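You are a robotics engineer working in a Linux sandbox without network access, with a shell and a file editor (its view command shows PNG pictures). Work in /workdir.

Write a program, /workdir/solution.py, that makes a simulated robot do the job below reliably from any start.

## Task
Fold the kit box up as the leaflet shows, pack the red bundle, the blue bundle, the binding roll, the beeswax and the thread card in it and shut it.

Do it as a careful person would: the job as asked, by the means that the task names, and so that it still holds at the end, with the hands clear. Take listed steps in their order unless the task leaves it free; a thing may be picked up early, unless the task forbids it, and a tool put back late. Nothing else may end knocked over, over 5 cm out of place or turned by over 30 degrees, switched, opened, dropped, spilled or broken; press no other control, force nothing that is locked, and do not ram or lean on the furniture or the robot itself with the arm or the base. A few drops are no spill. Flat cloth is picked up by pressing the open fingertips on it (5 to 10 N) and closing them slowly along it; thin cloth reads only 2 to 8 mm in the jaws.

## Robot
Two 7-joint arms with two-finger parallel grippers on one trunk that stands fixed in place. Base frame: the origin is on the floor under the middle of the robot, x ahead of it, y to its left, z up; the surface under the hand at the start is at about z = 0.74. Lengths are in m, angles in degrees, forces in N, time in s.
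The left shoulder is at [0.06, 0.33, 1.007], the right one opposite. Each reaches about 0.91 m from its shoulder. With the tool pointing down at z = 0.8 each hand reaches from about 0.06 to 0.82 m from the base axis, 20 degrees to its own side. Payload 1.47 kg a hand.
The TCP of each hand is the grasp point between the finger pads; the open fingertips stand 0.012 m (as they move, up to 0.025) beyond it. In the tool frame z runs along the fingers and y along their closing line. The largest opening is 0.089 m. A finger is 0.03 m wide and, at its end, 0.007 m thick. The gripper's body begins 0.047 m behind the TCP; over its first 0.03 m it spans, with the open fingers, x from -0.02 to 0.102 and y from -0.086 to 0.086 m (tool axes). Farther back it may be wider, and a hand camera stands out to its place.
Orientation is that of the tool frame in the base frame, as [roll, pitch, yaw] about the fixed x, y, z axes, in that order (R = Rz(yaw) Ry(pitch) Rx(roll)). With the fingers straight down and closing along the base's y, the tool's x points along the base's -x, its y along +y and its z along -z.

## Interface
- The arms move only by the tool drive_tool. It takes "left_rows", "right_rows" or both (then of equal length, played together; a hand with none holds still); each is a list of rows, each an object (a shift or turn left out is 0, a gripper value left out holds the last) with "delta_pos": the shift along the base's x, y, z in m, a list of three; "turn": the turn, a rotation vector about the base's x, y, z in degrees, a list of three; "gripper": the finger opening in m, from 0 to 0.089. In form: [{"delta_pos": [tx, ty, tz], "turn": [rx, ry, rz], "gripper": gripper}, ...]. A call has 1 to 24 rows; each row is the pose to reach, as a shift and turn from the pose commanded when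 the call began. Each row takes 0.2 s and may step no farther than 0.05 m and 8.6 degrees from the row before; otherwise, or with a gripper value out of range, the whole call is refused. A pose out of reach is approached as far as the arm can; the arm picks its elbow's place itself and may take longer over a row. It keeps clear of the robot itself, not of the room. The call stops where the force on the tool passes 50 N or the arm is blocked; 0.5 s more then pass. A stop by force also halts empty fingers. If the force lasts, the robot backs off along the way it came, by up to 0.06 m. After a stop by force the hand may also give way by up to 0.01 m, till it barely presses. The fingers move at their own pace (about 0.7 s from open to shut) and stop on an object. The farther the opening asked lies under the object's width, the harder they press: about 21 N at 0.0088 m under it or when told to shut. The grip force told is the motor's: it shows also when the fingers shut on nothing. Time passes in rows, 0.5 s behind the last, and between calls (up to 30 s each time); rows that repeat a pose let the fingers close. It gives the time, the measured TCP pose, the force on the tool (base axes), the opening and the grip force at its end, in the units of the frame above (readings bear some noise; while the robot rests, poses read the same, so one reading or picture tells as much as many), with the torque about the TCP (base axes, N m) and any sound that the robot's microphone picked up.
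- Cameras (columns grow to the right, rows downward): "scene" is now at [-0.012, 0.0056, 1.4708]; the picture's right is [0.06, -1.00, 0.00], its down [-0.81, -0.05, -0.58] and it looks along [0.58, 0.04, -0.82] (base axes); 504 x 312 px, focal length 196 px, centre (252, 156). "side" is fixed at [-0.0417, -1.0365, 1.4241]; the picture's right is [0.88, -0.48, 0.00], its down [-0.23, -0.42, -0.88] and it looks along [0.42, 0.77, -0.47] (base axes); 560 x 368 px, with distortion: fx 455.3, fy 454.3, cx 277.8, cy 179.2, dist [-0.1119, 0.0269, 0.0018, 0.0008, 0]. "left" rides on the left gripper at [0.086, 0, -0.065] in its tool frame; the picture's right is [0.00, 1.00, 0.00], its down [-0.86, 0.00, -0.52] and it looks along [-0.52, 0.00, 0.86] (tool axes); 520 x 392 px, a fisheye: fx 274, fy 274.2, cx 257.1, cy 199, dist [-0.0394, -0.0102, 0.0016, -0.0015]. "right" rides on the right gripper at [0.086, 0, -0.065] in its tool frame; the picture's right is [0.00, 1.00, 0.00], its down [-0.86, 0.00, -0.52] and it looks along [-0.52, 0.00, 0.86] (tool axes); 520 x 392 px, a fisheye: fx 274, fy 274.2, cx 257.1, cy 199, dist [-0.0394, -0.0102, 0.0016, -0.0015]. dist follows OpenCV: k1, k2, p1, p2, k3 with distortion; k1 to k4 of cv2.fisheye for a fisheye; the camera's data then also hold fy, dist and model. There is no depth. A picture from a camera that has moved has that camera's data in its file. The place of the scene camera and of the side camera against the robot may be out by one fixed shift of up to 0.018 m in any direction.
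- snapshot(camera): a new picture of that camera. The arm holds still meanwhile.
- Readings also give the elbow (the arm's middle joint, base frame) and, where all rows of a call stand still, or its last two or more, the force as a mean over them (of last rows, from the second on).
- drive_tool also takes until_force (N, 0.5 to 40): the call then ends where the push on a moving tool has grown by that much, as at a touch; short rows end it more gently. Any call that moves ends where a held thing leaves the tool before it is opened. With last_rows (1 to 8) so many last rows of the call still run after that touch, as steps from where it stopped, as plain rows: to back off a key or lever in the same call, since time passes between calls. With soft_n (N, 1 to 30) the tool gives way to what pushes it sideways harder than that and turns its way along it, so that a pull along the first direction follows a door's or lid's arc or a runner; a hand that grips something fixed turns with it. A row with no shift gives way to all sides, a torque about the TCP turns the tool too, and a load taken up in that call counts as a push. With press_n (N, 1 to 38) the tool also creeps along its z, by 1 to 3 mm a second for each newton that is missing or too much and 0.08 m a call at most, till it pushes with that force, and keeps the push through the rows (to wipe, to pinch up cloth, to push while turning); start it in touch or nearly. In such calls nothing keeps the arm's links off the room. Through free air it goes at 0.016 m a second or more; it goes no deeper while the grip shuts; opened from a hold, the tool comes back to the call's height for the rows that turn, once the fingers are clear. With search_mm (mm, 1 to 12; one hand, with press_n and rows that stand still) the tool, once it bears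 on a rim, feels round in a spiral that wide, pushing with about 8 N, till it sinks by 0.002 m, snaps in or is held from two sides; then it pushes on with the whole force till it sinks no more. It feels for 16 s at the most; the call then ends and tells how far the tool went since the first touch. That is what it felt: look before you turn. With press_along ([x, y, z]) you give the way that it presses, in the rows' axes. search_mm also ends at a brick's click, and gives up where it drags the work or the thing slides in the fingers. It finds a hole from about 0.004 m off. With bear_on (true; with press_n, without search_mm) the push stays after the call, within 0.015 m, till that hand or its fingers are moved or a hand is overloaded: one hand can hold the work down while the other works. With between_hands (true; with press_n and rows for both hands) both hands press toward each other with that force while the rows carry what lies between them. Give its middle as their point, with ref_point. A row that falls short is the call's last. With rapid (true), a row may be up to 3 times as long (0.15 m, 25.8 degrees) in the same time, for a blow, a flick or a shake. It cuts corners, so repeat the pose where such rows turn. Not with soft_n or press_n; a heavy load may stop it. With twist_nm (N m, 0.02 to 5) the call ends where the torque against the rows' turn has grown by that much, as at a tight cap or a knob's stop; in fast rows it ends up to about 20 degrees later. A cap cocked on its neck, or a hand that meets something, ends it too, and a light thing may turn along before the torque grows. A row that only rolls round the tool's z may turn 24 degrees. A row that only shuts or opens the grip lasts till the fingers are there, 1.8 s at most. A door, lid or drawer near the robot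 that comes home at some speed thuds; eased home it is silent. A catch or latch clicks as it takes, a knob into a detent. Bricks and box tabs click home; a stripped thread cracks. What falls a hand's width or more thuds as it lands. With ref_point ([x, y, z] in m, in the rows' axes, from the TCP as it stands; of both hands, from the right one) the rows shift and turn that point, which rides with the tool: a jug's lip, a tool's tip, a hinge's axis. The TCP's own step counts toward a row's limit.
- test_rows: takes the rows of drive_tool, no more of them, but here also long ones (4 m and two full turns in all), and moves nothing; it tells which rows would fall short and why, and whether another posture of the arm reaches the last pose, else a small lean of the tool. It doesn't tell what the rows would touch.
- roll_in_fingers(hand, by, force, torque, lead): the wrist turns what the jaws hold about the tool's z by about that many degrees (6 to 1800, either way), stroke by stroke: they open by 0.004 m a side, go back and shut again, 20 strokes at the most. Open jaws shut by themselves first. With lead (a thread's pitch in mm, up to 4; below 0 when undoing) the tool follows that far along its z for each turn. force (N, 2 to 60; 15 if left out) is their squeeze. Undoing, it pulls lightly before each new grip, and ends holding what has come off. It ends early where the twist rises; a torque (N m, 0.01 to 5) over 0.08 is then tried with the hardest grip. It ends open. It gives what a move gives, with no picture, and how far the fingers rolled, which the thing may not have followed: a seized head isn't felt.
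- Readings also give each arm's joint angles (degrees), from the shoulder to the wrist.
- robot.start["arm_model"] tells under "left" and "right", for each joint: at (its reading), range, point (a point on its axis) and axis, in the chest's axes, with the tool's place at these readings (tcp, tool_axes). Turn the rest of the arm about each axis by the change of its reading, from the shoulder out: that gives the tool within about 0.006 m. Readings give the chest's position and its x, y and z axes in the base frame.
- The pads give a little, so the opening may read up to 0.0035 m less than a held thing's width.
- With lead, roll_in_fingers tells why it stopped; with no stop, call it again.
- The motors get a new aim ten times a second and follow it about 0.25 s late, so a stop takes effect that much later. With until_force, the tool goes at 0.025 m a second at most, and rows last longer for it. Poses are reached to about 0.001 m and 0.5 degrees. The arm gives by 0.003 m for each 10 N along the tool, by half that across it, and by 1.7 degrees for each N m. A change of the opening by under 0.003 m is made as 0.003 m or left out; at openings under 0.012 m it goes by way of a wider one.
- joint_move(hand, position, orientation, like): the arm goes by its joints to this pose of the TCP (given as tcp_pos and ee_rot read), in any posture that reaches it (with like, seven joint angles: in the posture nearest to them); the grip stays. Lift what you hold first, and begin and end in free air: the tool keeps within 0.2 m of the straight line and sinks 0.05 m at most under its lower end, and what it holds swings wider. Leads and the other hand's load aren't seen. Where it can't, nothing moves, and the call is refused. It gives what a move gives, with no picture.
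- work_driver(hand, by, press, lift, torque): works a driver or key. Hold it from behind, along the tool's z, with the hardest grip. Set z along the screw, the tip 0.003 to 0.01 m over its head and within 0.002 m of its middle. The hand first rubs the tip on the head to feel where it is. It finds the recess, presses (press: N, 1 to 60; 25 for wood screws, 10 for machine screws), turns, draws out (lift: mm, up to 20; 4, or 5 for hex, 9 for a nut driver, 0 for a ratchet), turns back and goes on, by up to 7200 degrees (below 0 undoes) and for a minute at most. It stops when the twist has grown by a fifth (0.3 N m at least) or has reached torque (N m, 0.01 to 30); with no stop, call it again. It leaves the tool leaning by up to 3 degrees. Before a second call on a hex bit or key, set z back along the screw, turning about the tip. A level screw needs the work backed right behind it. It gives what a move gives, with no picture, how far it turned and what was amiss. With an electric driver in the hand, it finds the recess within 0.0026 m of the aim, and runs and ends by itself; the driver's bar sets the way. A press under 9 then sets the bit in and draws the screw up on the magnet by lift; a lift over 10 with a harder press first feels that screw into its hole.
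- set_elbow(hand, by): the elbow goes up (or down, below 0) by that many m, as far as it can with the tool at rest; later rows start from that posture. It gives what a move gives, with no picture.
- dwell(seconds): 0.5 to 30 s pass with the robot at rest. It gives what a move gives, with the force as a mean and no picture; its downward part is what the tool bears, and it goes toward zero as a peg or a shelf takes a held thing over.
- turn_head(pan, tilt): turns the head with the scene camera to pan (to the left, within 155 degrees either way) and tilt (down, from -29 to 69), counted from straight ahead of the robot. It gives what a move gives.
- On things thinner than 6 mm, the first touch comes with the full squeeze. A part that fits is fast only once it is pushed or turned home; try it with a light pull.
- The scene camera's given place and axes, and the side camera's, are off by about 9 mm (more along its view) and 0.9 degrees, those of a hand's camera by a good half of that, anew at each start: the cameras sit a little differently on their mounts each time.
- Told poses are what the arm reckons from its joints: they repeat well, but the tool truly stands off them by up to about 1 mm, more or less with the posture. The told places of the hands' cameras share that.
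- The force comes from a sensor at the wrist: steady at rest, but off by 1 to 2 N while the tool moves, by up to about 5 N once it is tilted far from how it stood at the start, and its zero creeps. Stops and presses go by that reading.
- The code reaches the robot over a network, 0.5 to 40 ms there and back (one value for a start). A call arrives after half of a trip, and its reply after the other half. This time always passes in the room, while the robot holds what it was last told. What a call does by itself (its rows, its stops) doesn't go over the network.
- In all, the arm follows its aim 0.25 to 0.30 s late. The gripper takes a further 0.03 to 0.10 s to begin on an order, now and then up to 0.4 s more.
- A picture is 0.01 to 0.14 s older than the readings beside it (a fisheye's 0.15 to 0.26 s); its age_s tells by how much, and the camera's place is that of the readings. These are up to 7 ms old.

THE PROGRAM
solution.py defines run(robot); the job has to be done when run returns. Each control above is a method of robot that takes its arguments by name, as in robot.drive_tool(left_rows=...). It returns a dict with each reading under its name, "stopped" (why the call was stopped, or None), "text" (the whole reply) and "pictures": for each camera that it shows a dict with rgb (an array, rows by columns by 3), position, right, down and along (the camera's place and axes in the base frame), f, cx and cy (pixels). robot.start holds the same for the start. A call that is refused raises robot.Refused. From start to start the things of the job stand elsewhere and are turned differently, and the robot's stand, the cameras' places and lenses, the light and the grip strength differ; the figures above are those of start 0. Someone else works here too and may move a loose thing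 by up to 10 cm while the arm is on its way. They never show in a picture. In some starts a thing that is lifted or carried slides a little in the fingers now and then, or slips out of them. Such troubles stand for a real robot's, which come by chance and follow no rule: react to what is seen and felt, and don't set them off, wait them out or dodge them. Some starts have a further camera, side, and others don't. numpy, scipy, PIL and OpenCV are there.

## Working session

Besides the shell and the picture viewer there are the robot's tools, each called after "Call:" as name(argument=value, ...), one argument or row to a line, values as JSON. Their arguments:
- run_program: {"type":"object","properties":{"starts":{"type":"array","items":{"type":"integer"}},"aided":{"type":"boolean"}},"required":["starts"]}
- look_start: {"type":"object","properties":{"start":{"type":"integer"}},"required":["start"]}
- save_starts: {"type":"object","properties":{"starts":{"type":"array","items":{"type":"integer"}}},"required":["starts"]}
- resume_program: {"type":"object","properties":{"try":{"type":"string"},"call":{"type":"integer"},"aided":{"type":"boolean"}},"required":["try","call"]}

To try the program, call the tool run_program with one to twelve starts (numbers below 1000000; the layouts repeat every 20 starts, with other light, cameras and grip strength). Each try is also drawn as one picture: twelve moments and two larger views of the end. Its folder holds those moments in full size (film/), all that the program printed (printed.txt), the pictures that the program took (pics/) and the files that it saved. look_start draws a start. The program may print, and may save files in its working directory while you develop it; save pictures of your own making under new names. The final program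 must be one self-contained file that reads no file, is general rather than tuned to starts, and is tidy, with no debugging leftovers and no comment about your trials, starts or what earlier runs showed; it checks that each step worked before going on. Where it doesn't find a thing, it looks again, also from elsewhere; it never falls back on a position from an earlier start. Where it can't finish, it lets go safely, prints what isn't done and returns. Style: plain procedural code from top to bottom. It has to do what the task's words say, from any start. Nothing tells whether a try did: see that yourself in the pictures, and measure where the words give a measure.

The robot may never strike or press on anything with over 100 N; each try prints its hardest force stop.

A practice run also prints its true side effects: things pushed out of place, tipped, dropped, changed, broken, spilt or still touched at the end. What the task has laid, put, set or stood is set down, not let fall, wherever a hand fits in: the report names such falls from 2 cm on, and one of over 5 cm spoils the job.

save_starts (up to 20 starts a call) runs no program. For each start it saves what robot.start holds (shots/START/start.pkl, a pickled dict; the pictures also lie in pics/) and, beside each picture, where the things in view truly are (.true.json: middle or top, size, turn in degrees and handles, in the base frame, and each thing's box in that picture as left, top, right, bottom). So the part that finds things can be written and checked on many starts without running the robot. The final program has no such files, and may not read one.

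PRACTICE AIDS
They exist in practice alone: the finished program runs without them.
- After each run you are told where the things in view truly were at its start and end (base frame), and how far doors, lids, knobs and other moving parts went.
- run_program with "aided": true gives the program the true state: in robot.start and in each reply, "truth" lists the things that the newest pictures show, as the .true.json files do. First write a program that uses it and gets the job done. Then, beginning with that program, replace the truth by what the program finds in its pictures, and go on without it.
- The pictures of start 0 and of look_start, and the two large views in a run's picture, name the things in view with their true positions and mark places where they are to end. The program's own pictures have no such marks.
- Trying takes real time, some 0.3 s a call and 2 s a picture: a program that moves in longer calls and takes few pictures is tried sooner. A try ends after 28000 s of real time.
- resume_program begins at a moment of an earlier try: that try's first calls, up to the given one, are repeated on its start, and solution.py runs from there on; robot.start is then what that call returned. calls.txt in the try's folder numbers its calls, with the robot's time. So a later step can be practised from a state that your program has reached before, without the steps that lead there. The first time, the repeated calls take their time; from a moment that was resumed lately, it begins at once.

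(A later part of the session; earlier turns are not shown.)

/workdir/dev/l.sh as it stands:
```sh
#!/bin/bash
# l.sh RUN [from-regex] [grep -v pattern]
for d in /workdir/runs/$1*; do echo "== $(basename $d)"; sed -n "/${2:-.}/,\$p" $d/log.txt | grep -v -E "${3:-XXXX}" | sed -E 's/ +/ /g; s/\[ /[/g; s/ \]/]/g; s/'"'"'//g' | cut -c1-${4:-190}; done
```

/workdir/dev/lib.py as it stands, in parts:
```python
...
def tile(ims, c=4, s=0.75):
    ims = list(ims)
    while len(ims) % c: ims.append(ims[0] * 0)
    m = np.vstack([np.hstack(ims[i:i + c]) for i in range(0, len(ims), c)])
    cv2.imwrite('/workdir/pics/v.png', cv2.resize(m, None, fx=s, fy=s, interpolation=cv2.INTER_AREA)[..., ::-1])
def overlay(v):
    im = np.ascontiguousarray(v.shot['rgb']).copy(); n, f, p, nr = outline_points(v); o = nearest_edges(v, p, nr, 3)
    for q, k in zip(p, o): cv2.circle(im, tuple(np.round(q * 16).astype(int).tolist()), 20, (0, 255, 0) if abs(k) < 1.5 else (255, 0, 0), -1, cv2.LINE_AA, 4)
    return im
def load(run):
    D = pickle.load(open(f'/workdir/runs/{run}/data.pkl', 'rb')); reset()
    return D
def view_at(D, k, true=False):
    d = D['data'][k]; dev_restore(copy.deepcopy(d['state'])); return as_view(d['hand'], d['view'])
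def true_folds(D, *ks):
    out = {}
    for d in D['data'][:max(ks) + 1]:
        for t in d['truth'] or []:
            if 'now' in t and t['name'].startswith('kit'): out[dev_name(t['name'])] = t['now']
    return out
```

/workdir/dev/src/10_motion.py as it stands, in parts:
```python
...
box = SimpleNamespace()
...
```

```bash
cd /workdir && cat dev/src/25_things.py dev/src/28_stock.py
```

```text
# ---------------------------------------------------------------- room for the hands
GRIP_HEIGHT = 0.005     # of the fingertips over the underside of a thing that they hold
LOOK_HEIGHT = 0.13


def gap_to_rectangle(points, place, turn, size):
    """How far points lie outside a rectangle, seen from above; negative within it."""
    over = abs(spun(points[..., :2] - place, -turn)) - np.array(size) / 2
    return np.linalg.norm(np.maximum(over, 0), axis=-1) + np.minimum(over.max(axis=-1), 0)


def hand_points(pose):
    """Points on the surface of the hand: first the fingertips, then its body and camera."""
    half = pose[6] / 2 + 0.01
    tips = [(x, side * y, 0) for x in (-0.015, 0, 0.015) for y in (half - 0.01, half) for side in (-1, 1)]
    body = [(x, side * min(half + 0.04, 0.086), -up) for x in (-0.03, 0.03) for side in (-1, 1) for up in (0.06, 0.1, 0.15, 0.2)]
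    body += [(x, y, -up) for x in (-0.06, 0.07, 0.11) for y in (-0.03, 0.03) for up in (0.08, 0.12, 0.16, 0.2)]
    axes = tool_frame(pose)[1]
    return pose[:3] + vec(*tips) @ axes.T, pose[:3] + vec(*body) @ axes.T


def gap_to_leaflet(points):
    if table.leaflet is None:
        return np.ones(points.shape[:-1])
    depth = (points[..., :2] - table.leaflet.place) @ toward(table.leaflet.turn) + LEAFLET[0] / 2
    over_slope = ((points[..., 2] - table.top) * LEAFLET[0] - depth * LEAFLET[2]) / math.hypot(LEAFLET[0], LEAFLET[2])
    return np.maximum(gap_to_rectangle(points, table.leaflet.place, table.leaflet.turn, LEAFLET[:2]), over_slope)


def gap_to_things(points, but):
    """How far points lie from all loose things but one, seen from above."""
    gaps = [np.ones(points.shape[:-1])]
    for name, thing in THINGS.items():
        if name != but and thing.place is not None:
            rim = spun(thing.outline, thing.turn)
            normals = (rim + np.roll(rim, 1, axis=0)) / np.linalg.norm(rim + np.roll(rim, 1, axis=0), axis=1, keepdims=True)
            gaps.append(((points[..., None, :2] - thing.place - rim) * normals).sum(axis=-1).max(axis=-1))
    return np.min(gaps, axis=0)


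def gap_to_box(points):
    """How far points lie from the panels that stand up from the table."""
    frames = panel_frames()
    card = np.concatenate([placed(frames[name], part.points * share + part.points.mean(axis=0) * (1 - share))
                           for name, part in PANELS.items() for share in (1, 0.6)])
    card = card[card[:, 2] > table.top + 0.008]
    return cdist(points, np.r_[card, [(0, 0, 0)]]).min(axis=1) - BOARD / 2


def room_for(pose, name):
    """The least clearance that the hand would have in this pose, at the thing of this name."""
    tips, body = hand_points(pose)
    whole = np.r_[tips, tips + 0.04 * -tool_frame(pose)[1][:, 2], body]
    return min(gap_to_things(tips, name).min(), gap_to_leaflet(whole).min() - 0.01, gap_to_box(whole).min(),
               body[:, 2].min() - table.top - 0.022)


def gap_to_work(points):
    """How far points lie from the room that the box and the folding need, on the way to the box's place and there."""
    target = work_place()
    places = np.linspace(np.r_[box.middle, box.turn], np.r_[target, 0], 8)
    return np.min([gap_to_rectangle(points, place[:2] - 0.083 * box.mirror * toward(place[2] + 90), place[2],
                                    vec(0.28, 0.567) + 2 * (0.04 if place[2] == 0 else 0.012)) for place in places], axis=0)


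def work_place():
    """Where to fold the box: square to the table's edge, between that and the leaflet."""
    y = 0.085 * box.mirror
    x = max(0.47, table.edge + 0.162)
    far_side = vec(*[(0.165, y + box.mirror * v, table.top) for v in (0.16, 0, -0.3)])
    while x > table.edge + 0.156 and gap_to_leaflet(far_side + (x, 0, 0)).min() < 0.012:
        x -= 0.002
    return vec(x, y)


def travel(hand, pose, height=None):
    """Go up, across and down to the pose, round the leaflet if that is in the way."""
    height = height or box.headroom
    lift(hand, height)
    here, there = rig.goal[hand], within_reach(hand, raised(pose, height))
    way = [there]
    if min(gap_to_leaflet(np.concatenate(hand_points(p))).min() for p in np.linspace(here, there, 12)[1:-1]) < 0.03:
        way = [np.r_[min(p[0], table.edge + 0.2), p[1:]] for p in (here, there)] + way
    move(hand, way)
    raise_elbow(hand)
    move(hand, [pose])


def retire(hand):
    """Take the hand out of the other one's way."""
    if OUTWARD[hand] * rig.goal[hand][1] < 0.44 or rig.goal[hand][0] > 0.5:
        travel(hand, vec(0.4, 0.46 * OUTWARD[hand], table.top + 0.25, 0, 0, 0, 0), max(box.headroom, 0.15))


# ---------------------------------------------------------------- handling the loose things

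def width_of(thing):
    return 2 * thing.outline[:, 0].max()


def in_box(place):
    """A place on the table, in the box's frame."""
    return (place - box.middle) @ box_axes()


def best_grip(name):
    """The hand and its pose that take the thing by its sides with the most room, upright if possible; or None."""
    thing = THINGS[name]
    options = []
    for hand in HANDS:
        outward = heading(thing.place - SHOULDER[hand])
        for bearing in outward + wrap(thing.turn + 90 + np.arange(0, 360, thing.period) - outward):
            for pitch, roll, spare in product((0, -10, 10, -20, 20, -30, 30), (0, -7, 7), (0.02, 0.008)):
                opening = width_of(thing) + spare
                height = GRIP_HEIGHT + 0.012 * abs(sin(pitch)) + 0.02 * abs(sin(roll))
                pose = np.r_[thing.place, table.top + height, bearing, spun(vec(pitch, roll), bearing), opening]
                cost = (abs(pitch) + abs(roll)) / 2000 + 0.004 * (spare < 0.01) + abs(bearing - outward) / 60000
                cost += abs(bearing - rig.goal[hand][3]) / 90000 + 0.03 * np.linalg.norm(thing.place - SHOULDER[hand])
                if abs(bearing - outward) < 118 and spare_reach(hand, pose) > 0:
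                    options.append((cost, hand, pose, pitch))
    best = -np.inf, None
    for cost, hand, pose, pitch in sorted(options, key=lambda option: option[0]):
        if 0.01 - cost < best[0]:
            break
        room = room_for(pose, name)
        if room > 0.001 and min(room, 0.01) - cost > best[0]:
            best = min(room, 0.01) - cost, (hand, pose, pitch)
    return best[1]


def look_closely(hand, pose, name):
    """Look at a thing from above this pose. Returns whether it still lies where it was thought to."""
    retire(other(hand))
    travel(hand, at_height(pose, LOOK_HEIGHT))
    before = THINGS[name].place
    if not find_thing(look(hand), name, before - 0.16, before + 0.16):
        THINGS[name].place = None
        raise Setback(f"the {name} is not where it was")
    return np.linalg.norm(THINGS[name].place - before) < 0.015


def slide_thing(name, goal):
    """Draw a thing toward a place by pressing the shut fingertips on its top."""
    thing = THINGS[name]
    hand = min(HANDS, key=lambda h: np.linalg.norm(thing.place - SHOULDER[h]))
    outward = heading(thing.place - SHOULDER[hand])

    def pressing():
        poses = [within_reach(hand, np.r_[thing.place, table.top + thing.height + 0.012, outward + turn, lean, 0])
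                 for turn in (0, -50, 50, -100, 100) for lean in ((0, 0), (-15, 0), (0, -15), (0, 15))]
        return max(poses, key=lambda pose: round(min(room_for(pose, name), 0.02), 3))
    look_closely(hand, pressing(), name)
    pose = pressing()
    move(hand, [at_height(pose, 0.07), pose])
    if not touch_down(hand, 0.02, 2.5):
        raise Setback(f"the fingers missed the {name}")
    follow(hand, [moved(rig.goal[hand], goal - thing.place)], 0.006, press_n=5, press_along=[0, 0, -1])
    dev_log("slid", hand)
    thing.place = goal
    lift(hand, LOOK_HEIGHT)
    if not find_thing(look(hand), name, goal - 0.16, goal + 0.16):
        thing.place = None
        raise Setback(f"the {name} is lost from sight")


def holds(hand, name):
    return rig.reading[hand + "_gripper_width"] > width_of(THINGS[name]) - 0.0065


def pick_up(name):
    """Take a thing by its sides. Returns the hand and how far that leans along the fingers' width."""
    thing = THINGS[name]
    for _ in range(8):
        grip = best_grip(name)
        if grip is None:
            slide_thing(name, thing.place + 0.07 * freest_way(name))
        elif look_closely(grip[0], grip[1], name):
            first, grip = grip, best_grip(name)
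            if grip and grip[0] == first[0]:
                break
    else:
        raise Setback(f"there is no way to grip the {name}")
    hand, pose, pitch = grip
    move(hand, [at_height(pose, LOOK_HEIGHT), moved(pose, 0.024 * UP)])
    if touch_down(hand, 0.024, 4.0) and rig.goal[hand][2] > pose[2] + 0.004:
        raise Setback(f"the fingers met something beside the {name}")
    move(hand, [opened(rig.goal[hand], width_of(thing) - 0.01)] * 5)
    dev_log("gripped", hand)
    if not holds(hand, name):
        raise Setback(f"the fingers missed the {name}")
    rig.holding = hand, name
    return hand, pitch


def freest_way(name):
    """The direction in which a thing can be drawn nearer with the most room."""
    thing = THINGS[name]
    shoulder = min(SHOULDER.values(), key=lambda place: np.linalg.norm(thing.place - place))

    def merit(way):
        path = np.c_[thing.place + np.outer((0.03, 0.07), way), [table.top] * 2]
        room = np.minimum.reduce([gap_to_things(path, name), gap_to_leaflet(path), gap_to_box(path), path[:, 0] - table.edge,
                                  path[:, 1] - table.right, table.left - path[:, 1]])
        return np.minimum(room, 0.1).sum() + 0.04 * way @ toward(heading(shoulder - thing.place))
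    return max(toward(np.arange(0, 360, 15)).T, key=merit)


def set_down(hand, name, pose):
    """Lower what the hand holds from above this pose until it rests, and let go."""
    move(hand, [at_height(pose, rig.goal[hand][2] - table.top), moved(pose, 0.028 * UP)])
    if not holds(hand, name):
        raise Setback(f"the {name} slipped out of the fingers")
    touch_down(hand, 0.034, 3.0)
    dev_log("set", hand)
    move(hand, [opened(rig.goal[hand], width_of(THINGS[name]) + 0.005)] * 3)
    rig.holding = None
    THINGS[name].place, THINGS[name].turn = pose[:2], pose[3] - 90
    lift(hand, 0.08)


def set_aside(hand, name, pitch):
    """Put what the hand holds on a free place of the mat, clear of the work and easy to reach."""
    thing = THINGS[name]
    radius = np.linalg.norm(thing.outline, axis=1).max()
    places = grid((table.edge + 0.03 + radius, table.right + 0.02 + radius), (0.8, table.left - 0.02 - radius), 0.01).reshape(-1, 2)
    points = np.c_[places, np.full(len(places), table.top)]
    reach = np.linalg.norm(places - SHOULDER[hand], axis=1)
    room = np.minimum.reduce([gap_to_work(points) - 0.012, gap_to_things(points, name) - 0.035, gap_to_leaflet(points) - 0.09]) - radius
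    place = places[np.argmax(np.minimum.reduce([room, 0.64 - reach, reach - 0.28, 0 * room]) - 0.02 * np.linalg.norm(places - thing.place, axis=1))]
    bearing = heading(place - SHOULDER[hand])
    pose = np.r_[place, table.top + GRIP_HEIGHT + 0.012 * abs(sin(pitch)), bearing, pitch * toward(bearing), rig.goal[hand][6]]
    travel(hand, at_height(pose, LOOK_HEIGHT))
    set_down(hand, name, pose)


def in_the_way(name):
    thing = THINGS[name]
    return not thing.packed and gap_to_work(thing.place + spun(thing.outline, thing.turn)).min() < 0


def clear_work_room():
    for name in THINGS:
        if in_the_way(name):
            hand, pitch = pick_up(name)
            set_aside(hand, name, pitch)


# ---------------------------------------------------------------- taking stock

def survey(along=0.0, across=0.0):
    """Pictures of the whole table from both hands; the arguments shift the places that they are taken from."""
    views = []
    stations = [{hand: vec(0.5 + along, 0.07 + across + out * side, table.top + 0.26, -90 * side, 0, lean * side, 0)
                 for hand, side in OUTWARD.items()} for out, lean in ((0.38, -3), (0.17, 8))]
    for hand in HANDS:
        if table.edge is not None:
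            travel(hand, stations[0][hand], max(box.headroom, 0.15))
    for station in stations:
        move_both(station)
        views += look(*HANDS)
    return views


def find_things(views):
    """Find all that is not yet packed, looking again from elsewhere for what does not show."""
    missing = [name for name, thing in THINGS.items() if not thing.packed]
    for offset in ((-0.08, 0.08), (0.06, -0.08), (0.0, 0.16), None):
        missing = [name for name in missing if not find_thing(views, name, (0, -1), (2, 1), 1.25)]
        if not missing:
            return
        if offset:
            views = survey(*offset)
    raise Setback("not to be found: " + ", ".join(missing))


def study_blank():
    """Find the flat blank, feel the table's height and learn from the blank how the cameras sit."""
    views = survey()
    find_table(views)
    find_leaflet(views)
    box.mirror, box.turn = 1, 0.0
    search_box(views, np.arange(0, 360, 4))
    if abs(box.turn) > 90:
        box.mirror, box.turn = -1, wrap(box.turn + 180)
    box.front_hand, box.lid_hand = HANDS[::box.mirror]
    if sum(outline_agreement(views)) < 20:
        raise Setback("the blank is not to be found")
    near = []
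    centre, axis = at(vec(0, -0.083, 0), 0)[:2], toward(box.turn + 90)
    for bearing, height in ((-90, 0.13), (80, 0.13), (0, 0.17)):
        move_both({hand: np.r_[centre + 0.16 * side * axis, table.top + height, bearing * side, 0, 4 * side, 0] for hand, side in OUTWARD.items()})
        near += look(*HANDS)
    move(box.front_hand, [at(vec(0, 0.06, 0.02), 0, (0, 4))])
    if not touch_down(box.front_hand, 0.035):
        raise Setback("there is no table under the blank")
    table.top = rig.goal[box.front_hand][2] - BOARD
    lift(box.front_hand, box.headroom)
    if not fit_box(views + near, calibrate=True):
        raise Setback("the pictures of the blank do not agree")
    find_table(views)
    find_leaflet(views)
    find_things(views)


def locate(hands=HANDS, loose=(), angles=None):
    """Fit the box to new pictures; `angles` are tried for the first loose fold. Nothing may lie in the way."""
    views = look(*hands)
    if angles is not None:
        guess_fold(views, loose[0], angles)
    if not fit_box(views, loose):
        raise Setback("the box does not lie as expected")
    return views


def slide_box():
    """Slide the box to its place with the fingertips of both hands."""
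    def poses(height):
        return {hand: at(np.r_[place, height], -90 * own_side(hand), vec(0, 5 * own_side(hand)), 0.06) for hand, place in spots.items()}
    target = work_place()
    for _ in range(5):
        if (abs(target - box.middle) < (0.005, 0.02)).all() and abs(box.turn) < 2.0:
            return
        spots = {box.front_hand: vec(0, 0.06 if box.folds["inner wall"] else 0.16), box.lid_hand: vec(0, -0.26)}
        for place in spots.values():
            while at(np.r_[place, 0], 0)[0] < table.edge + 0.055 and place[0] < 0.06:
                place[0] += 0.01
        bring_both(poses(box.headroom))
        locate()
        move_both(poses(0.009))
        for hand in HANDS:
            tare(hand)
        play({hand: [rig.goal[hand]] * 6 for hand in HANDS}, press_n=10, press_along=[0, 0, -1])
        start = np.r_[box.middle, box.turn]
        change = np.r_[target, 0] - start
        change += 0.4 * np.clip(change, -vec(0.03, 0.03, 8), vec(0.03, 0.03, 8))
        ways = {hand: [] for hand in HANDS}
        count = math.ceil((np.linalg.norm(change[:2]) + 0.005 * abs(change[2])) / 0.006) + 1
        for place in np.linspace(start, start + change, count + 1)[1:]:
            box.middle, box.turn = place[:2], place[2]
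            for hand in HANDS:
                ways[hand].append(within_reach(hand, poses(rig.goal[hand][2] - table.top)[hand]))
        play(ways, press_n=10, press_along=[0, 0, -1])
        play({hand: [at_height(rig.goal[hand], height) for height in (0.02, 0.05)] for hand in HANDS})
        move_both(poses(0.16))
        views = look(*HANDS)
        search_box(views, np.arange(-16, 17, 2))
        if not fit_box(views):
            raise Setback("the box is lost from sight")
    raise Setback("the box does not slide to its place")
```

```bash
cd /workdir && cat dev/src/30_fold.py dev/src/40_pack.py dev/src/50_run.py dev/src/80_dev.py dev/t.py; cat dev/lib.py dev/resume.py dev/sub.py
```

```text
# ---------------------------------------------------------------- folding

def own_side(hand):
    """+1 for the hand on the front wall's side of the box, -1 for the other."""
    return 1 if hand == box.front_hand else -1


def hold(holder, place, lean, push, pusher_pose, loose=()):
    """Bring both hands over their work, look, and pin the card to the table with the holder's fingertips."""
    def pinning(height):
        return at(np.r_[place, height], -90 * own_side(holder), lean)
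    bring_both({holder: pinning(0.12), other(holder): at_height(pusher_pose, 0.12)})
    locate(loose=loose)
    move(holder, [pinning(0.12), pinning(0.009)])
    tare(holder)
    bear_down(holder, push)


def edge_pose(edge, out, bearing, lean, opening=0.0):
    """The pose that has the leading edge of the fingertips at `edge`, the hand leaning along `out`."""
    half = FINGER + opening / 2
    return at(edge + half * np.r_[cos(lean) * out, -sin(lean)], bearing, lean * out, opening)


def on_panel(hinge, out, radius, angle, proud=0.0):
    """A point of a panel that lay along `out` and is folded by `angle`, `proud` of its middle plane on the outer side."""
    return np.r_[hinge + out * (radius * cos(angle) + proud * sin(angle)),
                 BOARD / 2 + radius * sin(angle) - proud * cos(angle)]


def pry_up(hand, hinge, out, length, bearing, push=18.0, top=60):
    """Raise a flat panel by pressing on its cut edge and carrying that edge along its arc. Returns whether it came."""
    inward = -in_base(out)
    press = dict(press_n=push, press_along=inward.tolist())

    def arc(angles, start=0):
        return [moved(rig.goal[hand], length * (inward * (cos(start) - cos(a)) + UP * (sin(a) - sin(start)))) for a in angles]
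    beside = edge_pose(np.r_[hinge + out * (length + 0.006), 0.008], out, bearing, -2)
    move(hand, [raised(beside, rig.goal[hand][2] - table.top), beside])
    if not touch_down(hand, 0.016):
        raise Setback("there is no table beside the card")
    shift(hand, 0.002 * inward - 0.002 * UP)
    for _ in range(6):
        felt = force(hand)
        if -felt @ inward > 0.88 * push and 0.5 < felt[2] < 6.0:
            break
        nudge = inward * np.clip((push + felt @ inward) * 0.0003, 0, 0.004) + UP * np.clip((felt[2] - 3.5) * 0.0003, -0.001, 0.0015)
        play({hand: [moved(rig.goal[hand], nudge * min(1, k / 3)) for k in range(1, 7)]}, **press)
    dev_log("preload %d" % _, hand)
    play({hand: arc(np.linspace(0, 32, 17)[1:])}, **press)
    angle = math.degrees(math.asin(np.clip((rig.goal[hand][2] - table.top) / length, 0, 1)))
    way = arc(np.linspace(angle, top, 7)[1:], angle)
    move(hand, way + way[-1:] * 2)
    dev_log("pried", hand)
    came = np.linalg.norm(force(hand)) > 3.0
    move(hand, [moved(way[k], -inward * gap) for k, gap in ((4, 0.005), (2, 0.012), (1, 0.022))])
    lift(hand, 0.12)
    return came


def overfold(hand, hinge, out, length, bearing, start, angle, seconds=8.0):
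    """Push a panel that stands at `start` over to `angle` and hold it there, so that it springs back to upright."""
    def pose(a):
        overlap = 0.007 * np.clip((a - 30) / 40, 0, 1)
        edge = on_panel(hinge, out, length - overlap, a, BOARD / 2) - UP * (0.007 - overlap)
        return edge_pose(edge, out, bearing, np.interp(a, (30, 110), (2, 20)))
    first = raised(pose(max(18, start - 12)), 0.004)
    outside = moved(first, in_base(out) * 0.008)
    move(hand, [raised(outside, rig.goal[hand][2] - table.top), outside])
    tare(hand)
    move(hand, [first] + [pose(a) for a in np.linspace(max(30, start), angle, 20)])
    wait(seconds)
    dev_log("overfolded", hand); dev_angles(hand)
    move(hand, [pose(a) for a in np.linspace(angle, 95, 5)] + [moved(pose(95), in_base(out) * 0.015 + 0.02 * UP)])
    lift(hand, 0.12)


def fold_up(name, pusher, hinge, length, bearing, holding, angle, with_it=()):
    """Pry a flat panel up and crease it, while the other hand holds the card as `holding` says."""
    out = PANELS[name].out[:2]
    hold(other(pusher), *holding, 32, edge_pose(np.r_[hinge + out * length, 0], out, bearing, 0), [name] if box.folds[name] else [])
    if box.folds[name] < 15:
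        if not pry_up(pusher, hinge, out, length, bearing):
            raise Setback(f"the {name} did not come up")
        box.folds[name] = 28.0
        locate(loose=[name])
    overfold(pusher, hinge, out, length, bearing, box.folds[name], angle)
    box.folds.update(dict.fromkeys(with_it, -10.0))
    locate(loose=[name, *with_it], angles=np.arange(65, 106, 5))


def fold_side(side):
    pusher = box.front_hand if side > 0 else box.lid_hand
    own = own_side(pusher)
    fold_up(SIDES[side] + " side", pusher, vec(side * 0.0915, 0), 0.0485, -90 * own,
            (vec(-side * 0.028, -own * 0.012), vec(-14 * side, -16 * own)), 143, [SIDES[side] + " front ear", SIDES[side] + " back ear"])


def fold_wing(side):
    fold_up(SIDES[side] + " wing", box.lid_hand, vec(side * 0.087, -0.24), 0.0385, 90,
            (vec(-side * 0.028, -0.228), vec(-14 * side, 16)), 153)


def fold_flap():
    fold_up("flap", box.lid_hand, vec(0, -0.3276), 0.0385, 0, (vec(0, -0.19), vec(0, 20)), 110)


def fold_ears(end, angle=155):
    """Sweep the two ears at one end in round their hinges on the side walls."""
    hand, bearing = (box.front_hand if end > 0 else box.lid_hand), -90 * end

    def pose(a, gap=0.0):
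        along, inward = vec(-side * sin(a), end * cos(a)), vec(-side * cos(a), -end * sin(a))
        half = 0.015 * abs(inward @ toward(bearing)) + FINGER * abs(inward @ toward(bearing + 90))
        return at(np.r_[vec(side * 0.093, end * 0.0932) + 0.038 * along - inward * (half + BOARD / 2 + gap), 0.012], bearing, -10 * inward)
    hold(other(hand), vec(0, -0.05 * end), vec(0, -20 * end), 15, at(vec(0, 0.2 * end, 0), bearing))
    for side, word in SIDES.items():
        name = f"{word} {'front' if end > 0 else 'back'} ear"
        start = min(box.folds[name], -10) - 8
        travel(hand, pose(start, 0.008), 0.07)
        tare(hand)
        move(hand, [pose(a) for a in np.linspace(start + 8, angle, 18)])
        wait(5)
        dev_log("ear", hand); dev_angles(hand)
        move(hand, [pose(angle - 20), at_height(pose(angle - 50), 0.03), at_height(pose(angle - 70), 0.07)])
        box.folds[name] = 90.0
    move(hand, [at(vec(0, 0.15 * end, 0.14), bearing, (0, 15 * end))])
    locate(loose=["far side", "near side"])


def roll_front():
    """Raise the front wall, roll the inner wall over the ears and press its tabs into the floor's slots."""
    hand, holder = box.front_hand, box.lid_hand
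    out, hinge = vec(0, 1), vec(0, 0.0966)
    lean, opening = 25, 0.042

    def pushing(v, z, gap=opening):
        return edge_pose(vec(0.04, v, z), out, 0, lean, gap)

    def raising(a):
        bend, reach, drop = (np.interp(a, (0, 15, 40), values) for values in ((31, 50, 52), (0.0467, 0.043, 0.037), (0.011, 0.007, 0)))
        top = on_panel(hinge, out, 0.0547, a)
        return pushing(top[1] + reach * cos(a + bend), top[2] + reach * sin(a + bend) - drop, np.interp(a, (25, 80), (0, opening)))

    def squeezing(a):
        tilt = lean * (1 - a / 90)
        inner = vec(0.0899 - 0.030 * cos(a) - 0.0015 * sin(a), 0.0515 - 0.030 * sin(a) + 0.0015 * cos(a))
        gap = (0.0985 - inner[0]) / cos(tilt)
        return at(np.r_[0.04, inner + gap / 2 * vec(cos(tilt), -sin(tilt))], 0, (0, tilt), gap)
    hold(holder, vec(0, -0.05), vec(0, -20), 32, at(vec(0, 0.21, 0), 0))
    if not pry_up(hand, vec(0, 0.148), out, 0.05, 0, top=65):
        raise Setback("the inner wall did not come up")
    box.folds["inner wall"] = 31.0
    locate(loose=["inner wall"])
    way = [raising(a) for a in (0, 2, 4, 7, 10, 15, *np.linspace(20, 90, 12))]
    outside = moved(way[0], in_base(out) * 0.015)
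    move(hand, [at_height(outside, 0.1), outside])
    tare(hand)
    move(hand, way)
    dev_log('up', hand); dev_angles(hand)
    move(hand, [pushing(0.0966 - 0.040 * sin(a) + 0.0015 * cos(a), 0.0495 + 0.040 * cos(a) + 0.0015 * sin(a)) for a in np.linspace(55, 90, 5)])
    move(hand, [squeezing(a) for a in np.linspace(3, 90, 24)])
    shut = opened(squeezing(90), 0.0)
    move(hand, [shut] * 8)
    dev_log('squeezed', hand); dev_angles(hand)
    travel(holder, at(vec(-0.06, 0.093, 0.064), 90, (-28, 0)), 0.075)
    tare(holder)
    for push in (10, 20, 30):
        ease = (force(holder) - in_base(vec(0, 3))) * vec(0.0003, 0.0003, 0)
        play({holder: [moved(rig.goal[holder], ease)] * 8}, press_n=push, press_along=in_base(vec(-0.1, -0.3, -1)).tolist(), bear_on=True)
    dev_log('press', holder); dev_log('', hand); dev_angles(hand)
    rig.clicks = 0
    for _ in range(7):
        move(hand, [moved(rig.goal[hand], -0.003 * UP)] * 3)
        dev_log('drag', hand)
        if rig.clicks >= 2:
            break
    dev_angles(hand)
    rig.goal[hand] = moved(measured(hand), 0.001 * UP)
    for gap in (0.0, 0.0135, 0.0, 0.0135, 0.0, 0.03):
        move(hand, [opened(rig.goal[hand], gap)] * 4)
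    dev_log('seated', hand); dev_angles(hand)
    move(holder, [moved(measured(holder), in_base(vec(0, 0, 0.02)))])
    lift(holder, 0.12)
    lift(hand, 0.12)
    if rig.clicks < 2:
        raise Setback("the front wall's tabs did not click home")
    box.folds.update(dict.fromkeys(("front wall", "wall top", "inner wall"), 90.0))
    locate(loose=["far side", "near side"])


def raise_back():
    """Take the lid by its flap and swing it up, so that the back wall's crease is folded."""
    hand, holder = box.lid_hand, box.front_hand
    out, hinge = vec(0, -1), vec(0, -0.0966)

    def gripping(a, opening=0.0):
        lean = min(a * 0.6, 35)
        corner = on_panel(hinge, out, 0.231, a)
        return at(corner + 0.012 * vec(0, sin(lean), cos(lean)), 0, (0, lean), opening)
    bring_both({holder: at(vec(0, 0.03, 0.12), 0, (0, 12)), hand: at(vec(0, -0.333, 0.12), 0, opening=0.05)})
    locate(loose=["flap"])
    move_both({holder: at(vec(0, 0.03, 0.009), 0, (0, 12)), hand: at(vec(0, -0.333, 0.0135), 0, opening=0.05)})
    tare(holder)
    bear_down(holder, 15)
    tare(hand)
    move(hand, [gripping(0, 0.02)] + [gripping(0)] * 5)
    dev_log('grip', hand)
    move(hand, [gripping(a) for a in (*np.arange(2, 90, 3), 91)])
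    wait(8)
    dev_log('raise', hand); dev_angles('scene')
    move(hand, [gripping(a) for a in np.arange(88, 53, -3)])
    move(hand, [gripping(55, 0.05)] * 4)
    shift(hand, 0.06 * in_base(vec(0, sin(33), cos(33))))
    box.folds.update({"back wall": 32.0, "lid": 12.0})
    box.headroom = 0.23
    bring_both({holder: at(vec(0, 0.12, 0.16), -90), hand: at(vec(0, -0.33, 0.25), 90)})
    locate(loose=["back wall", "lid", "flap"], angles=np.arange(0, 60, 3))


def shut_lid():
    hand, tucker = box.lid_hand, box.front_hand
    out, hinge = vec(0, -1), vec(0, -0.0966)
    lean, opening = 35, 0.07

    def on_lid(a, radius):
        root = on_panel(hinge, out, 0.048, min(a, 90))
        return on_panel(root[:2], out, radius, a, BOARD / 2) + UP * (root[2] - BOARD / 2)

    def pushing(a):
        slope = max(a, 90 - lean)
        inset = np.interp(a, (125, 160), (0.02, 0.118))
        tilt = lean - max(0, a - 160)
        gap = np.interp(a, (90, 120), (0, opening))
        contact = on_lid(a, 0.183) + inset * vec(0, cos(slope), -sin(slope))
        return edge_pose(contact + FINGER * vec(0, cos(tilt), sin(tilt)) * np.clip((a - 135) / 20, 0, 1), out, 0, tilt, gap)

    def tucking(a, bend, radius=0.02):
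        root = on_lid(a, 0.183) + vec(0, sin(a), cos(a)) * BOARD / 2
        return edge_pose(on_panel(root[:2], out, radius, a + bend, BOARD / 2) + UP * (root[2] - BOARD / 2), -out, 0, 25)

    def behind():
        return moved(pushing(20), in_base(out) * 0.02)
    bring_both({tucker: edge_pose(vec(0, 0.085, 0.16), -out, 0, 30), hand: at_height(behind(), 0.25)})
    locate(loose=["back wall", "lid"])
    move_both({tucker: edge_pose(vec(0, 0.085, 0.066), -out, 0, 30), hand: behind()})
    tare(tucker)
    play({tucker: [rig.goal[tucker]] * 10}, press_n=15, press_along=in_base(vec(0, -0.15, -1)).tolist(), bear_on=True)
    tare(hand)
    move(hand, [pushing(a) for a in np.arange(20, 139, 3)])
    dev_log('shut', hand); dev_angles('scene', tucker)
    move(tucker, [moved(rig.goal[tucker], in_base(vec(0, 0.006, 0.015))), edge_pose(vec(0, 0.15, 0.08), -out, 0, 25)])
    move(hand, [pushing(a) for a in np.arange(140, 161, 2)])
    dev_log('shut 160', hand); dev_angles('scene', tucker)
    move(tucker, [moved(tucking(160, 35), in_base(vec(0, 0.01, 0.01)))])
    tare(tucker)
    move(tucker, [tucking(160, b) for b in np.arange(35, 116, 5)])
    dev_log('tuck', tucker); dev_log('   ', hand); dev_angles('scene', tucker)
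    angles = np.arange(161, 171)
    play({tucker: [tucking(a, 115 - (a - 160) * 0.5) for a in angles], hand: [pushing(a) for a in angles]})
    dev_log('down', tucker); dev_log('   ', hand); dev_angles('scene', tucker)
    move(tucker, [moved(rig.goal[tucker], in_base(by)) for by in (vec(0, 0.03, 0.005), vec(0, 0.06, 0.05))])
    move(hand, [pushing(a) for a in np.arange(171, 183)])
    wait(10)
    dev_log('shut', hand); dev_angles('scene', tucker)
    move(hand, [moved(rig.goal[hand], in_base(by)) for by in (vec(0, -0.001, 0.008), vec(0, -0.006, 0.03))])
    box.folds.update({"back wall": 90.0, "lid": 90.0, "flap": 88.0})
    box.headroom = 0.12
    bring_both({tucker: at(vec(0, 0.2, 0.14), -90), hand: at(vec(0, -0.2, 0.14), 90)})
    locate(loose=["lid", "back wall"])


# ---------------------------------------------------------------- packing
# Each thing's place in the box and the direction in which the fingers hold it there.
SLOTS = {
    "red bundle": (0.042, -0.041, 0),
    "blue bundle": (-0.033, -0.008, 90),
    "binding roll": (-0.040, -0.062, 0),
    "beeswax": (0.036, 0.043, 90),
    "thread card": (-0.039, 0.048, 0),
}


def pack(name):
    """Carry a thing to its place in the box, set it down there and see that it lies inside."""
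    thing = THINGS[name]
    hand, pitch = pick_up(name)
    while pitch:
        set_aside(hand, name, pitch)
        hand, pitch = pick_up(name)

    def slot(height):
        u, v, closing = SLOTS[name]
        poses = [at(vec(u, v, height), closing + turn, opening=rig.goal[hand][6]) for turn in (-90, 90)]
        return min(poses, key=lambda pose: abs(wrap(pose[3] - heading(pose[:2] - SHOULDER[hand]))))
    travel(hand, slot(0.12), box.headroom if hand == box.lid_hand else 0.12)
    views = locate([hand], ["back wall"])
    if not holds(hand, name):
        raise Setback(f"the {name} slipped out of the fingers")
    tip = measured(hand)
    score, place, turn = spot(views[0], name, tip[:2] - 0.07, tip[:2] + 0.07, tip[2] - table.top - GRIP_HEIGHT)
    print('   in hand', round(score, 2), np.round(spun(place - tip[:2], -tip[3]) * 1000, 1), round(wrap(turn - tip[3] - 90, thing.period), 1))
    set_down(hand, name, slot(BOARD + GRIP_HEIGHT))
    lift(hand, LOOK_HEIGHT)
    if not find_thing(look(hand), name, box.middle - 0.13, box.middle + 0.13, 1.1):
        raise Setback(f"the {name} is not to be seen in the box")
    print('   lies at', np.round(in_box(thing.place) * 1000, 1), round(wrap(thing.turn - box.turn, thing.period), 1))
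    thing.packed = True


# ---------------------------------------------------------------- the job

def begin(robot):
    """Take over the robot as it stands."""
    rig.robot, rig.reading, rig.clicks, rig.holding = robot, robot.start, 0, None
    rig.tare = {hand: np.zeros(3) for hand in HANDS}
    rig.mount = {hand: np.zeros(6) for hand in HANDS}
    rig.balance = {hand: (np.zeros(2), 115.0) for hand in HANDS}
    rig.goal = {hand: vec(0, 0, 0, 0, 0, 0, robot.start[hand + "_gripper_width"]) for hand in HANDS}
    for hand in HANDS:
        pose = measured(hand)
        by_wrist = heading(pose[:2] - SHOULDER[hand]) + OUTWARD[hand] * robot.start[hand + "_joint angles"][6]
        pose[3] = by_wrist + wrap(pose[3] - by_wrist)
        rig.goal[hand] = pose
    table.top, table.edge, table.leaflet = 0.74, None, None
    box.middle, box.folds, box.headroom = vec(0.5, 0.0), dict.fromkeys(PANELS, 0.0), 0.12
    for thing in THINGS.values():
        thing.place, thing.turn, thing.packed = None, 0.0, False


def make_room():
    clear_work_room()
    slide_box()


STEPS = [
    ("finding the blank", study_blank),
    ("making room", make_room),
    ("the far side", lambda: fold_side(1)),
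    ("the near side", lambda: fold_side(-1)),
    ("the back ears", lambda: fold_ears(-1)),
    ("the front ears", lambda: fold_ears(1)),
    ("the front wall", roll_front),
    ("the far wing", lambda: fold_wing(1)),
    ("the near wing", lambda: fold_wing(-1)),
    ("the flap", fold_flap),
    ("the back wall", raise_back),
    *((f"packing the {name}", lambda name=name: pack(name)) for name in THINGS),
    ("shutting the lid", shut_lid),
]


import pickle, copy, traceback, time as _time
np.set_printoptions(precision=4, suppress=True, linewidth=200)
TRUTH = {}; NOW = {}; DATA = []; MARKS = []; FITS = []; LAST = {}
def dev_name(n):
    n = n[8:].replace('lid flap', 'flap').replace('lid wing', 'wing')
    far, near = ('left', 'right') if getattr(box, 'mirror', 1) > 0 else ('right', 'left')
    return n.replace(far, 'far').replace(near, 'near')
def dev_truth(reply):
    now = {t['name']: t for t in reply.get('truth') or []}
    TRUTH.update(now); return now
def dev_log(tag, hand):
    p = measured(hand); A = box_axes(); f = force(hand)
    print(f"   {tag} t={rig.reading['time']} {hand[0]}", np.round(np.r_[A.T @ (p[:2] - box.middle), p[2] - table.top] * 1000, 1), 'F', np.round(np.r_[A.T @ f[:2], f[2]], 1), rig.reading[hand + '_gripper_width'], dev_sound())
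def dev_sound():
    return ' '.join(l for l in rig.reading['text'].split('\n') if any(w in l for w in ('sound', 'click', 'thud', 'heard')))
def dev_changed():
    out = {}
    for n, v in TRUTH.items():
        if 'now' in v and n.startswith('kit') and abs(v['now'] - LAST.get(n, 0)) > 1.0: LAST[n] = out[dev_name(n)] = v['now']
    return out or ''
def dev_angles(*cams):
    if not TRUTH or not DEV_ANGLES: return
    for c in cams or ('scene',): dev_truth(rig.robot.snapshot(camera=c))
    print('      true', dev_changed())
DEV_ANGLES = True
def dev_why(why):
    if 'as much as was asked' not in why:
        print('   !!', rig.reading['time'], why[:100], [l[:200] for l in rig.reading['text'].split('\n') if 'out of reach' in l])
def dev_state():
    return copy.deepcopy(dict(box=vars(box), table=vars(table), rig={k: v for k, v in vars(rig).items() if k not in ('robot', 'reading')}, things={n: (t.place, t.turn, t.packed) for n, t in THINGS.items()}))
def dev_restore(s):
    vars(box).update(s['box']); vars(table).update(s['table']); vars(rig).update(s['rig'])
    for n, t in THINGS.items(): t.place, t.turn, t.packed = s['things'][n]
def dev_shot(hand):
    r = rig.robot.snapshot(camera=hand); dev_truth(r)
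    DATA.append(dict(hand=hand, view=r['pictures'][hand], truth=r.get('truth'), time=rig.reading['time'], state=dev_state(), step=MARKS[-1]['step'] if MARKS else ''))
    return r['pictures'][hand]
def dev_fit(m, right, wrong, loose):
    FITS.append((len(m), float(np.median(abs(m)))))
    b = TRUTH.get('kit box'); e = ''
    if b: e = f"err {np.round((box.middle - b['centre'][:2]) * 1000, 1)} {wrap(box.turn - b['yaw'], 180):.1f}"
    if hasattr(rig, 'robot'): print(f"   fit#{len(DATA) - 1} {right}/{wrong} {FITS[-1][1]:.2f}px at {np.round(box.middle, 3)} {box.turn:.1f} {e}", {n: round(float(box.folds[n]), 1) for n in loose} or '', dev_changed())
def dev_spot(name, score, place, turn, sure):
    t = TRUTH.get(name); e = ''
    if t: e = f"err {np.round((place - t['centre'][:2]) * 1000, 1)} {wrap(turn - t['yaw'], min(90, THINGS[name].period / (2 if name == 'beeswax' else 1))):.0f}"
    if hasattr(rig, 'robot'): print(f"   spot#{len(DATA) - 1} {name} {score:.2f} {np.round(place, 3)} {e}", '' if score > sure else 'NO')
def dev_run(robot, first=0, last=99, state=None):
    begin(robot)
    if state: dev_restore(pickle.loads(bytes.fromhex(state)))
    t0 = _time.time()
    import sys; out = sys.stdout; sys.stdout = open('log.txt', 'w')
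    try:
        for k, (what, step) in list(enumerate(STEPS))[first:last + 1]:
            MARKS.append(dict(k=k, step=what, time=rig.reading['time'], state=dev_state()))
            print(f"{k} {what} t={rig.reading['time']} real={_time.time() - t0:.0f}")
            dev_step(what, step)
    except Exception:
        print('\n'.join(l[:150] for l in traceback.format_exc().split('\n')[-12:] if '^^' not in l and '~~' not in l))
    finally:
        MARKS.append(dict(k=-1, step='end', time=rig.reading['time'], state=dev_state()))
        print('end', rig.reading['time'], f'real={_time.time() - t0:.0f}')
        pickle.dump(dict(data=DATA, truth=TRUTH, marks=MARKS), open('data.pkl', 'wb'))
        sys.stdout.close(); sys.stdout = out
def dev_step(what, step): step()
def run(robot): dev_run(robot)
import glob, pickle, time, sys
exec(''.join(open(f).read() for f in sorted(glob.glob('/workdir/dev/src/[1-8]*.py'))), globals())
def reset():
    rig.balance = {h: (np.zeros(2), 110.) for h in HANDS}; rig.mount = {h: np.zeros(6) for h in HANDS}; table.top = 0.74
    box.middle, box.turn, box.mirror, box.folds = vec(0.5, 0), 0., 1, dict.fromkeys(PANELS, 0.)
PAL = np.array([(0,0,0),(90,90,90),(60,90,140),(190,150,100),(255,255,255),(255,0,0),(0,200,255),(200,255,0),(255,130,0),(160,0,255)], np.uint8)
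def tile(ims, c=4, s=0.75):
    ims = list(ims)
    while len(ims) % c: ims.append(ims[0] * 0)
    m = np.vstack([np.hstack(ims[i:i + c]) for i in range(0, len(ims), c)])
    cv2.imwrite('/workdir/pics/v.png', cv2.resize(m, None, fx=s, fy=s, interpolation=cv2.INTER_AREA)[..., ::-1])
def overlay(v):
    im = np.ascontiguousarray(v.shot['rgb']).copy(); n, f, p, nr = outline_points(v); o = nearest_edges(v, p, nr, 3)
    for q, k in zip(p, o): cv2.circle(im, tuple(np.round(q * 16).astype(int).tolist()), 20, (0, 255, 0) if abs(k) < 1.5 else (255, 0, 0), -1, cv2.LINE_AA, 4)
    return im
def load(run):
    D = pickle.load(open(f'/workdir/runs/{run}/data.pkl', 'rb')); reset()
    return D
def view_at(D, k, true=False):
    d = D['data'][k]; dev_restore(copy.deepcopy(d['state'])); return as_view(d['hand'], d['view'])
def true_folds(D, *ks):
    out = {}
    for d in D['data'][:max(ks) + 1]:
        for t in d['truth'] or []:
            if 'now' in t and t['name'].startswith('kit'): out[dev_name(t['name'])] = t['now']
    return out
# usage: resume.py RUN k [last]  -> writes dev/t.py, prints the call number
import sys, pickle, re, subprocess
run, k = sys.argv[1], int(sys.argv[2]); last = sys.argv[3] if len(sys.argv) > 3 else 99
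m = [m for m in pickle.load(open(f'/workdir/runs/{run}/data.pkl', 'rb'))['marks'] if m['k'] == k][0]
open('/workdir/dev/t.py', 'w').write(f"def run(robot): dev_run(robot, {k}, {last}, '{pickle.dumps(m['state']).hex()}')\n")
subprocess.run('/workdir/dev/build.sh')
print('time', m['time'])
print(*[l[:90] for l in open(f'/workdir/runs/{run}/calls.txt').read().split('\n') if re.search(r'\b%.1f\b' % m['time'], l)], sep='\n')
def sub(f,*pairs):
    f='/workdir/dev/src/'+f; s=open(f).read()
    for a,b in zip(pairs[::2],pairs[1::2]):
        assert a in s,(f,a); s=s.replace(a,b)
    open(f,'w').write(s)
def cut(f,a,b,new=''):
    f='/workdir/dev/src/'+f; s=open(f).read(); i=s.index(a); j=s.index(b,i) if b else len(s); open(f,'w').write(s[:i]+new+s[j:])
```

```bash
cd /workdir && dev/l.sh 040 "^2 the far" ; ls runs | tail -8; nproc
```

```text
== 040_start40
2 the far side t=124.1 real=183
 fit#21 271/0 0.51px at [0.472 0.082] -0.7 err [-0.3 0.9] -0.7 
 preload 2 t=145.8 l [143.1 2.6 2.] F [17.8 0.1 0.6] 0.0 
 pried t=151.7 l [115.5 2.3 43.4] F [8.4 1.9 7.] 0.0 
 fit#23 140/0 0.27px at [0.471 0.086] -0.1 err [-0.3 1.1] -0.1 {far side: 27.7} {far side: 30.8}
 overfolded t=171.9 l [63.6 -2.1 23.1] F [7.1 1.5 2.6] 0.0 
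 true {far front ear: -22.4, far back ear: -22.4, far side: 144.2}
 fit#25 115/0 0.26px at [0.471 0.085] -0.1 err [0.3 -0.5] -0.1 {far side: 78.2, far front ear: -6.4, far back ear: -10.0} {far front ear: -8.7, far back ear: -8.7, far side: 85.1}
3 the near side t=175.8 real=278
 fit#27 160/37 0.99px at [0.469 0.08] -0.1 err [1. -0.8] -1.1 
 (vec(-side * 0.028, -own * 0.012), vec(-14 * side, -16 * own)), 143, [SIDES[side] + " front ear", SIDES[side] + " back ear"])
 File "solution.py", line 1037, in fold_up
 hold(other(pusher), *holding, 32, edge_pose(np.r_[hinge + out * length, 0], out, bearing, 0), [name] if box.folds[name] else [])
 File "solution.py", line 969, in hold
 locate(loose=loose)
 File "solution.py", line 916, in locate
 raise Setback("the box does not lie as expected")
<run_path>.Setback: the box does not lie as expected

end 182.5 real=288
== 040_start41
== 040_start42
2 the far side t=70.6 real=105
 fit#19 195/0 0.76px at [0.538 0.086] 1.3 err [0. 0.7] 0.3 
 preload 3 t=95.0 l [144.6 2.5 1.2] F [17.7 -0. 0.6] 0.0 
 pried t=101.0 l [118.4 2.3 42.7] F [8.9 2.2 7.] 0.0 
 fit#21 101/0 0.27px at [0.538 0.091] 1.7 err [-0.3 1.9] -0.3 {far side: 28.7} {far side: 29.8}
 overfolded t=121.3 l [64.5 -2. 22.2] F [8.2 -0.9 1.7] 0.0 
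 true {far front ear: -26.3, far side: 145.6, far back ear: -26.3}
 fit#23 84/0 0.26px at [0.539 0.09] 1.9 err [0.5 1.1] -0.1 {far side: 90.8, far front ear: -10.0, far back ear: -10.0} {far front ear: -11.2, far side: 85.9, far back ear: -11.2}
3 the near side t=125.3 real=201
 fit#25 115/0 1.24px at [0.539 0.086] 2.1 err [4. 1.3] 0.1 
 !! 141.1 stopped in row 4 (right hand): the force on the tool passed its limit at 50 N (the readings are from []
 (vec(-side * 0.028, -own * 0.012), vec(-14 * side, -16 * own)), 143, [SIDES[side] + " front ear", SIDES[side] + " back ear"])
 File "solution.py", line 1039, in fold_up
 if not pry_up(pusher, hinge, out, length, bearing):
 File "solution.py", line 995, in pry_up
 move(hand, [raised(beside, rig.goal[hand][2] - table.top), beside])
 File "solution.py", line 194, in move
 raise Setback(f"the {hand} hand stopped short ({why})")
<run_path>.Setback: the right hand stopped short (stopped in row 4 (right hand): the force on the tool passed its limit at 50 N (the readings are from

end 141.1 real=225
== 040_start56
038_start20
038_start21
038_start22
039_start29
040_start40
040_start41
040_start42
040_start56
2
```

```bash
cd /workdir && cat > /tmp/a.py <<'E'
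exec(open('/workdir/dev/lib.py').read())
ims=[]
for run,ks in (('040_start42',(22,23,24,25)),('040_start40',(24,25,26,27))):
    D=load(run)
    for k in ks:
        v=view_at(D,k); box.folds.update(true_folds(D,k)); ims.append(overlay(v))
tile(ims,4,0.8)
E
python3 /tmp/a.py; ls runs/040_start42 runs/040_start42/film; tail -5 runs/040_start42/calls.txt | cut -c1-300
```

```text
runs/040_start42:
calls.txt
data.pkl
film
film.png
log.txt
pics
printed.txt
solution.py

runs/040_start42/film:
00_0s.png
01_12s.png
02_25s.png
03_40s.png
04_53s.png
05_67s.png
06_74s.png
07_85s.png
08_99s.png
09_113s.png
10_130s.png
11_141s.png
101 134.8 s dwell
102 136.4 s drive_tool
103 138.0 s drive_tool
104 139.6 s drive_tool
105 141.1 s drive_tool
```

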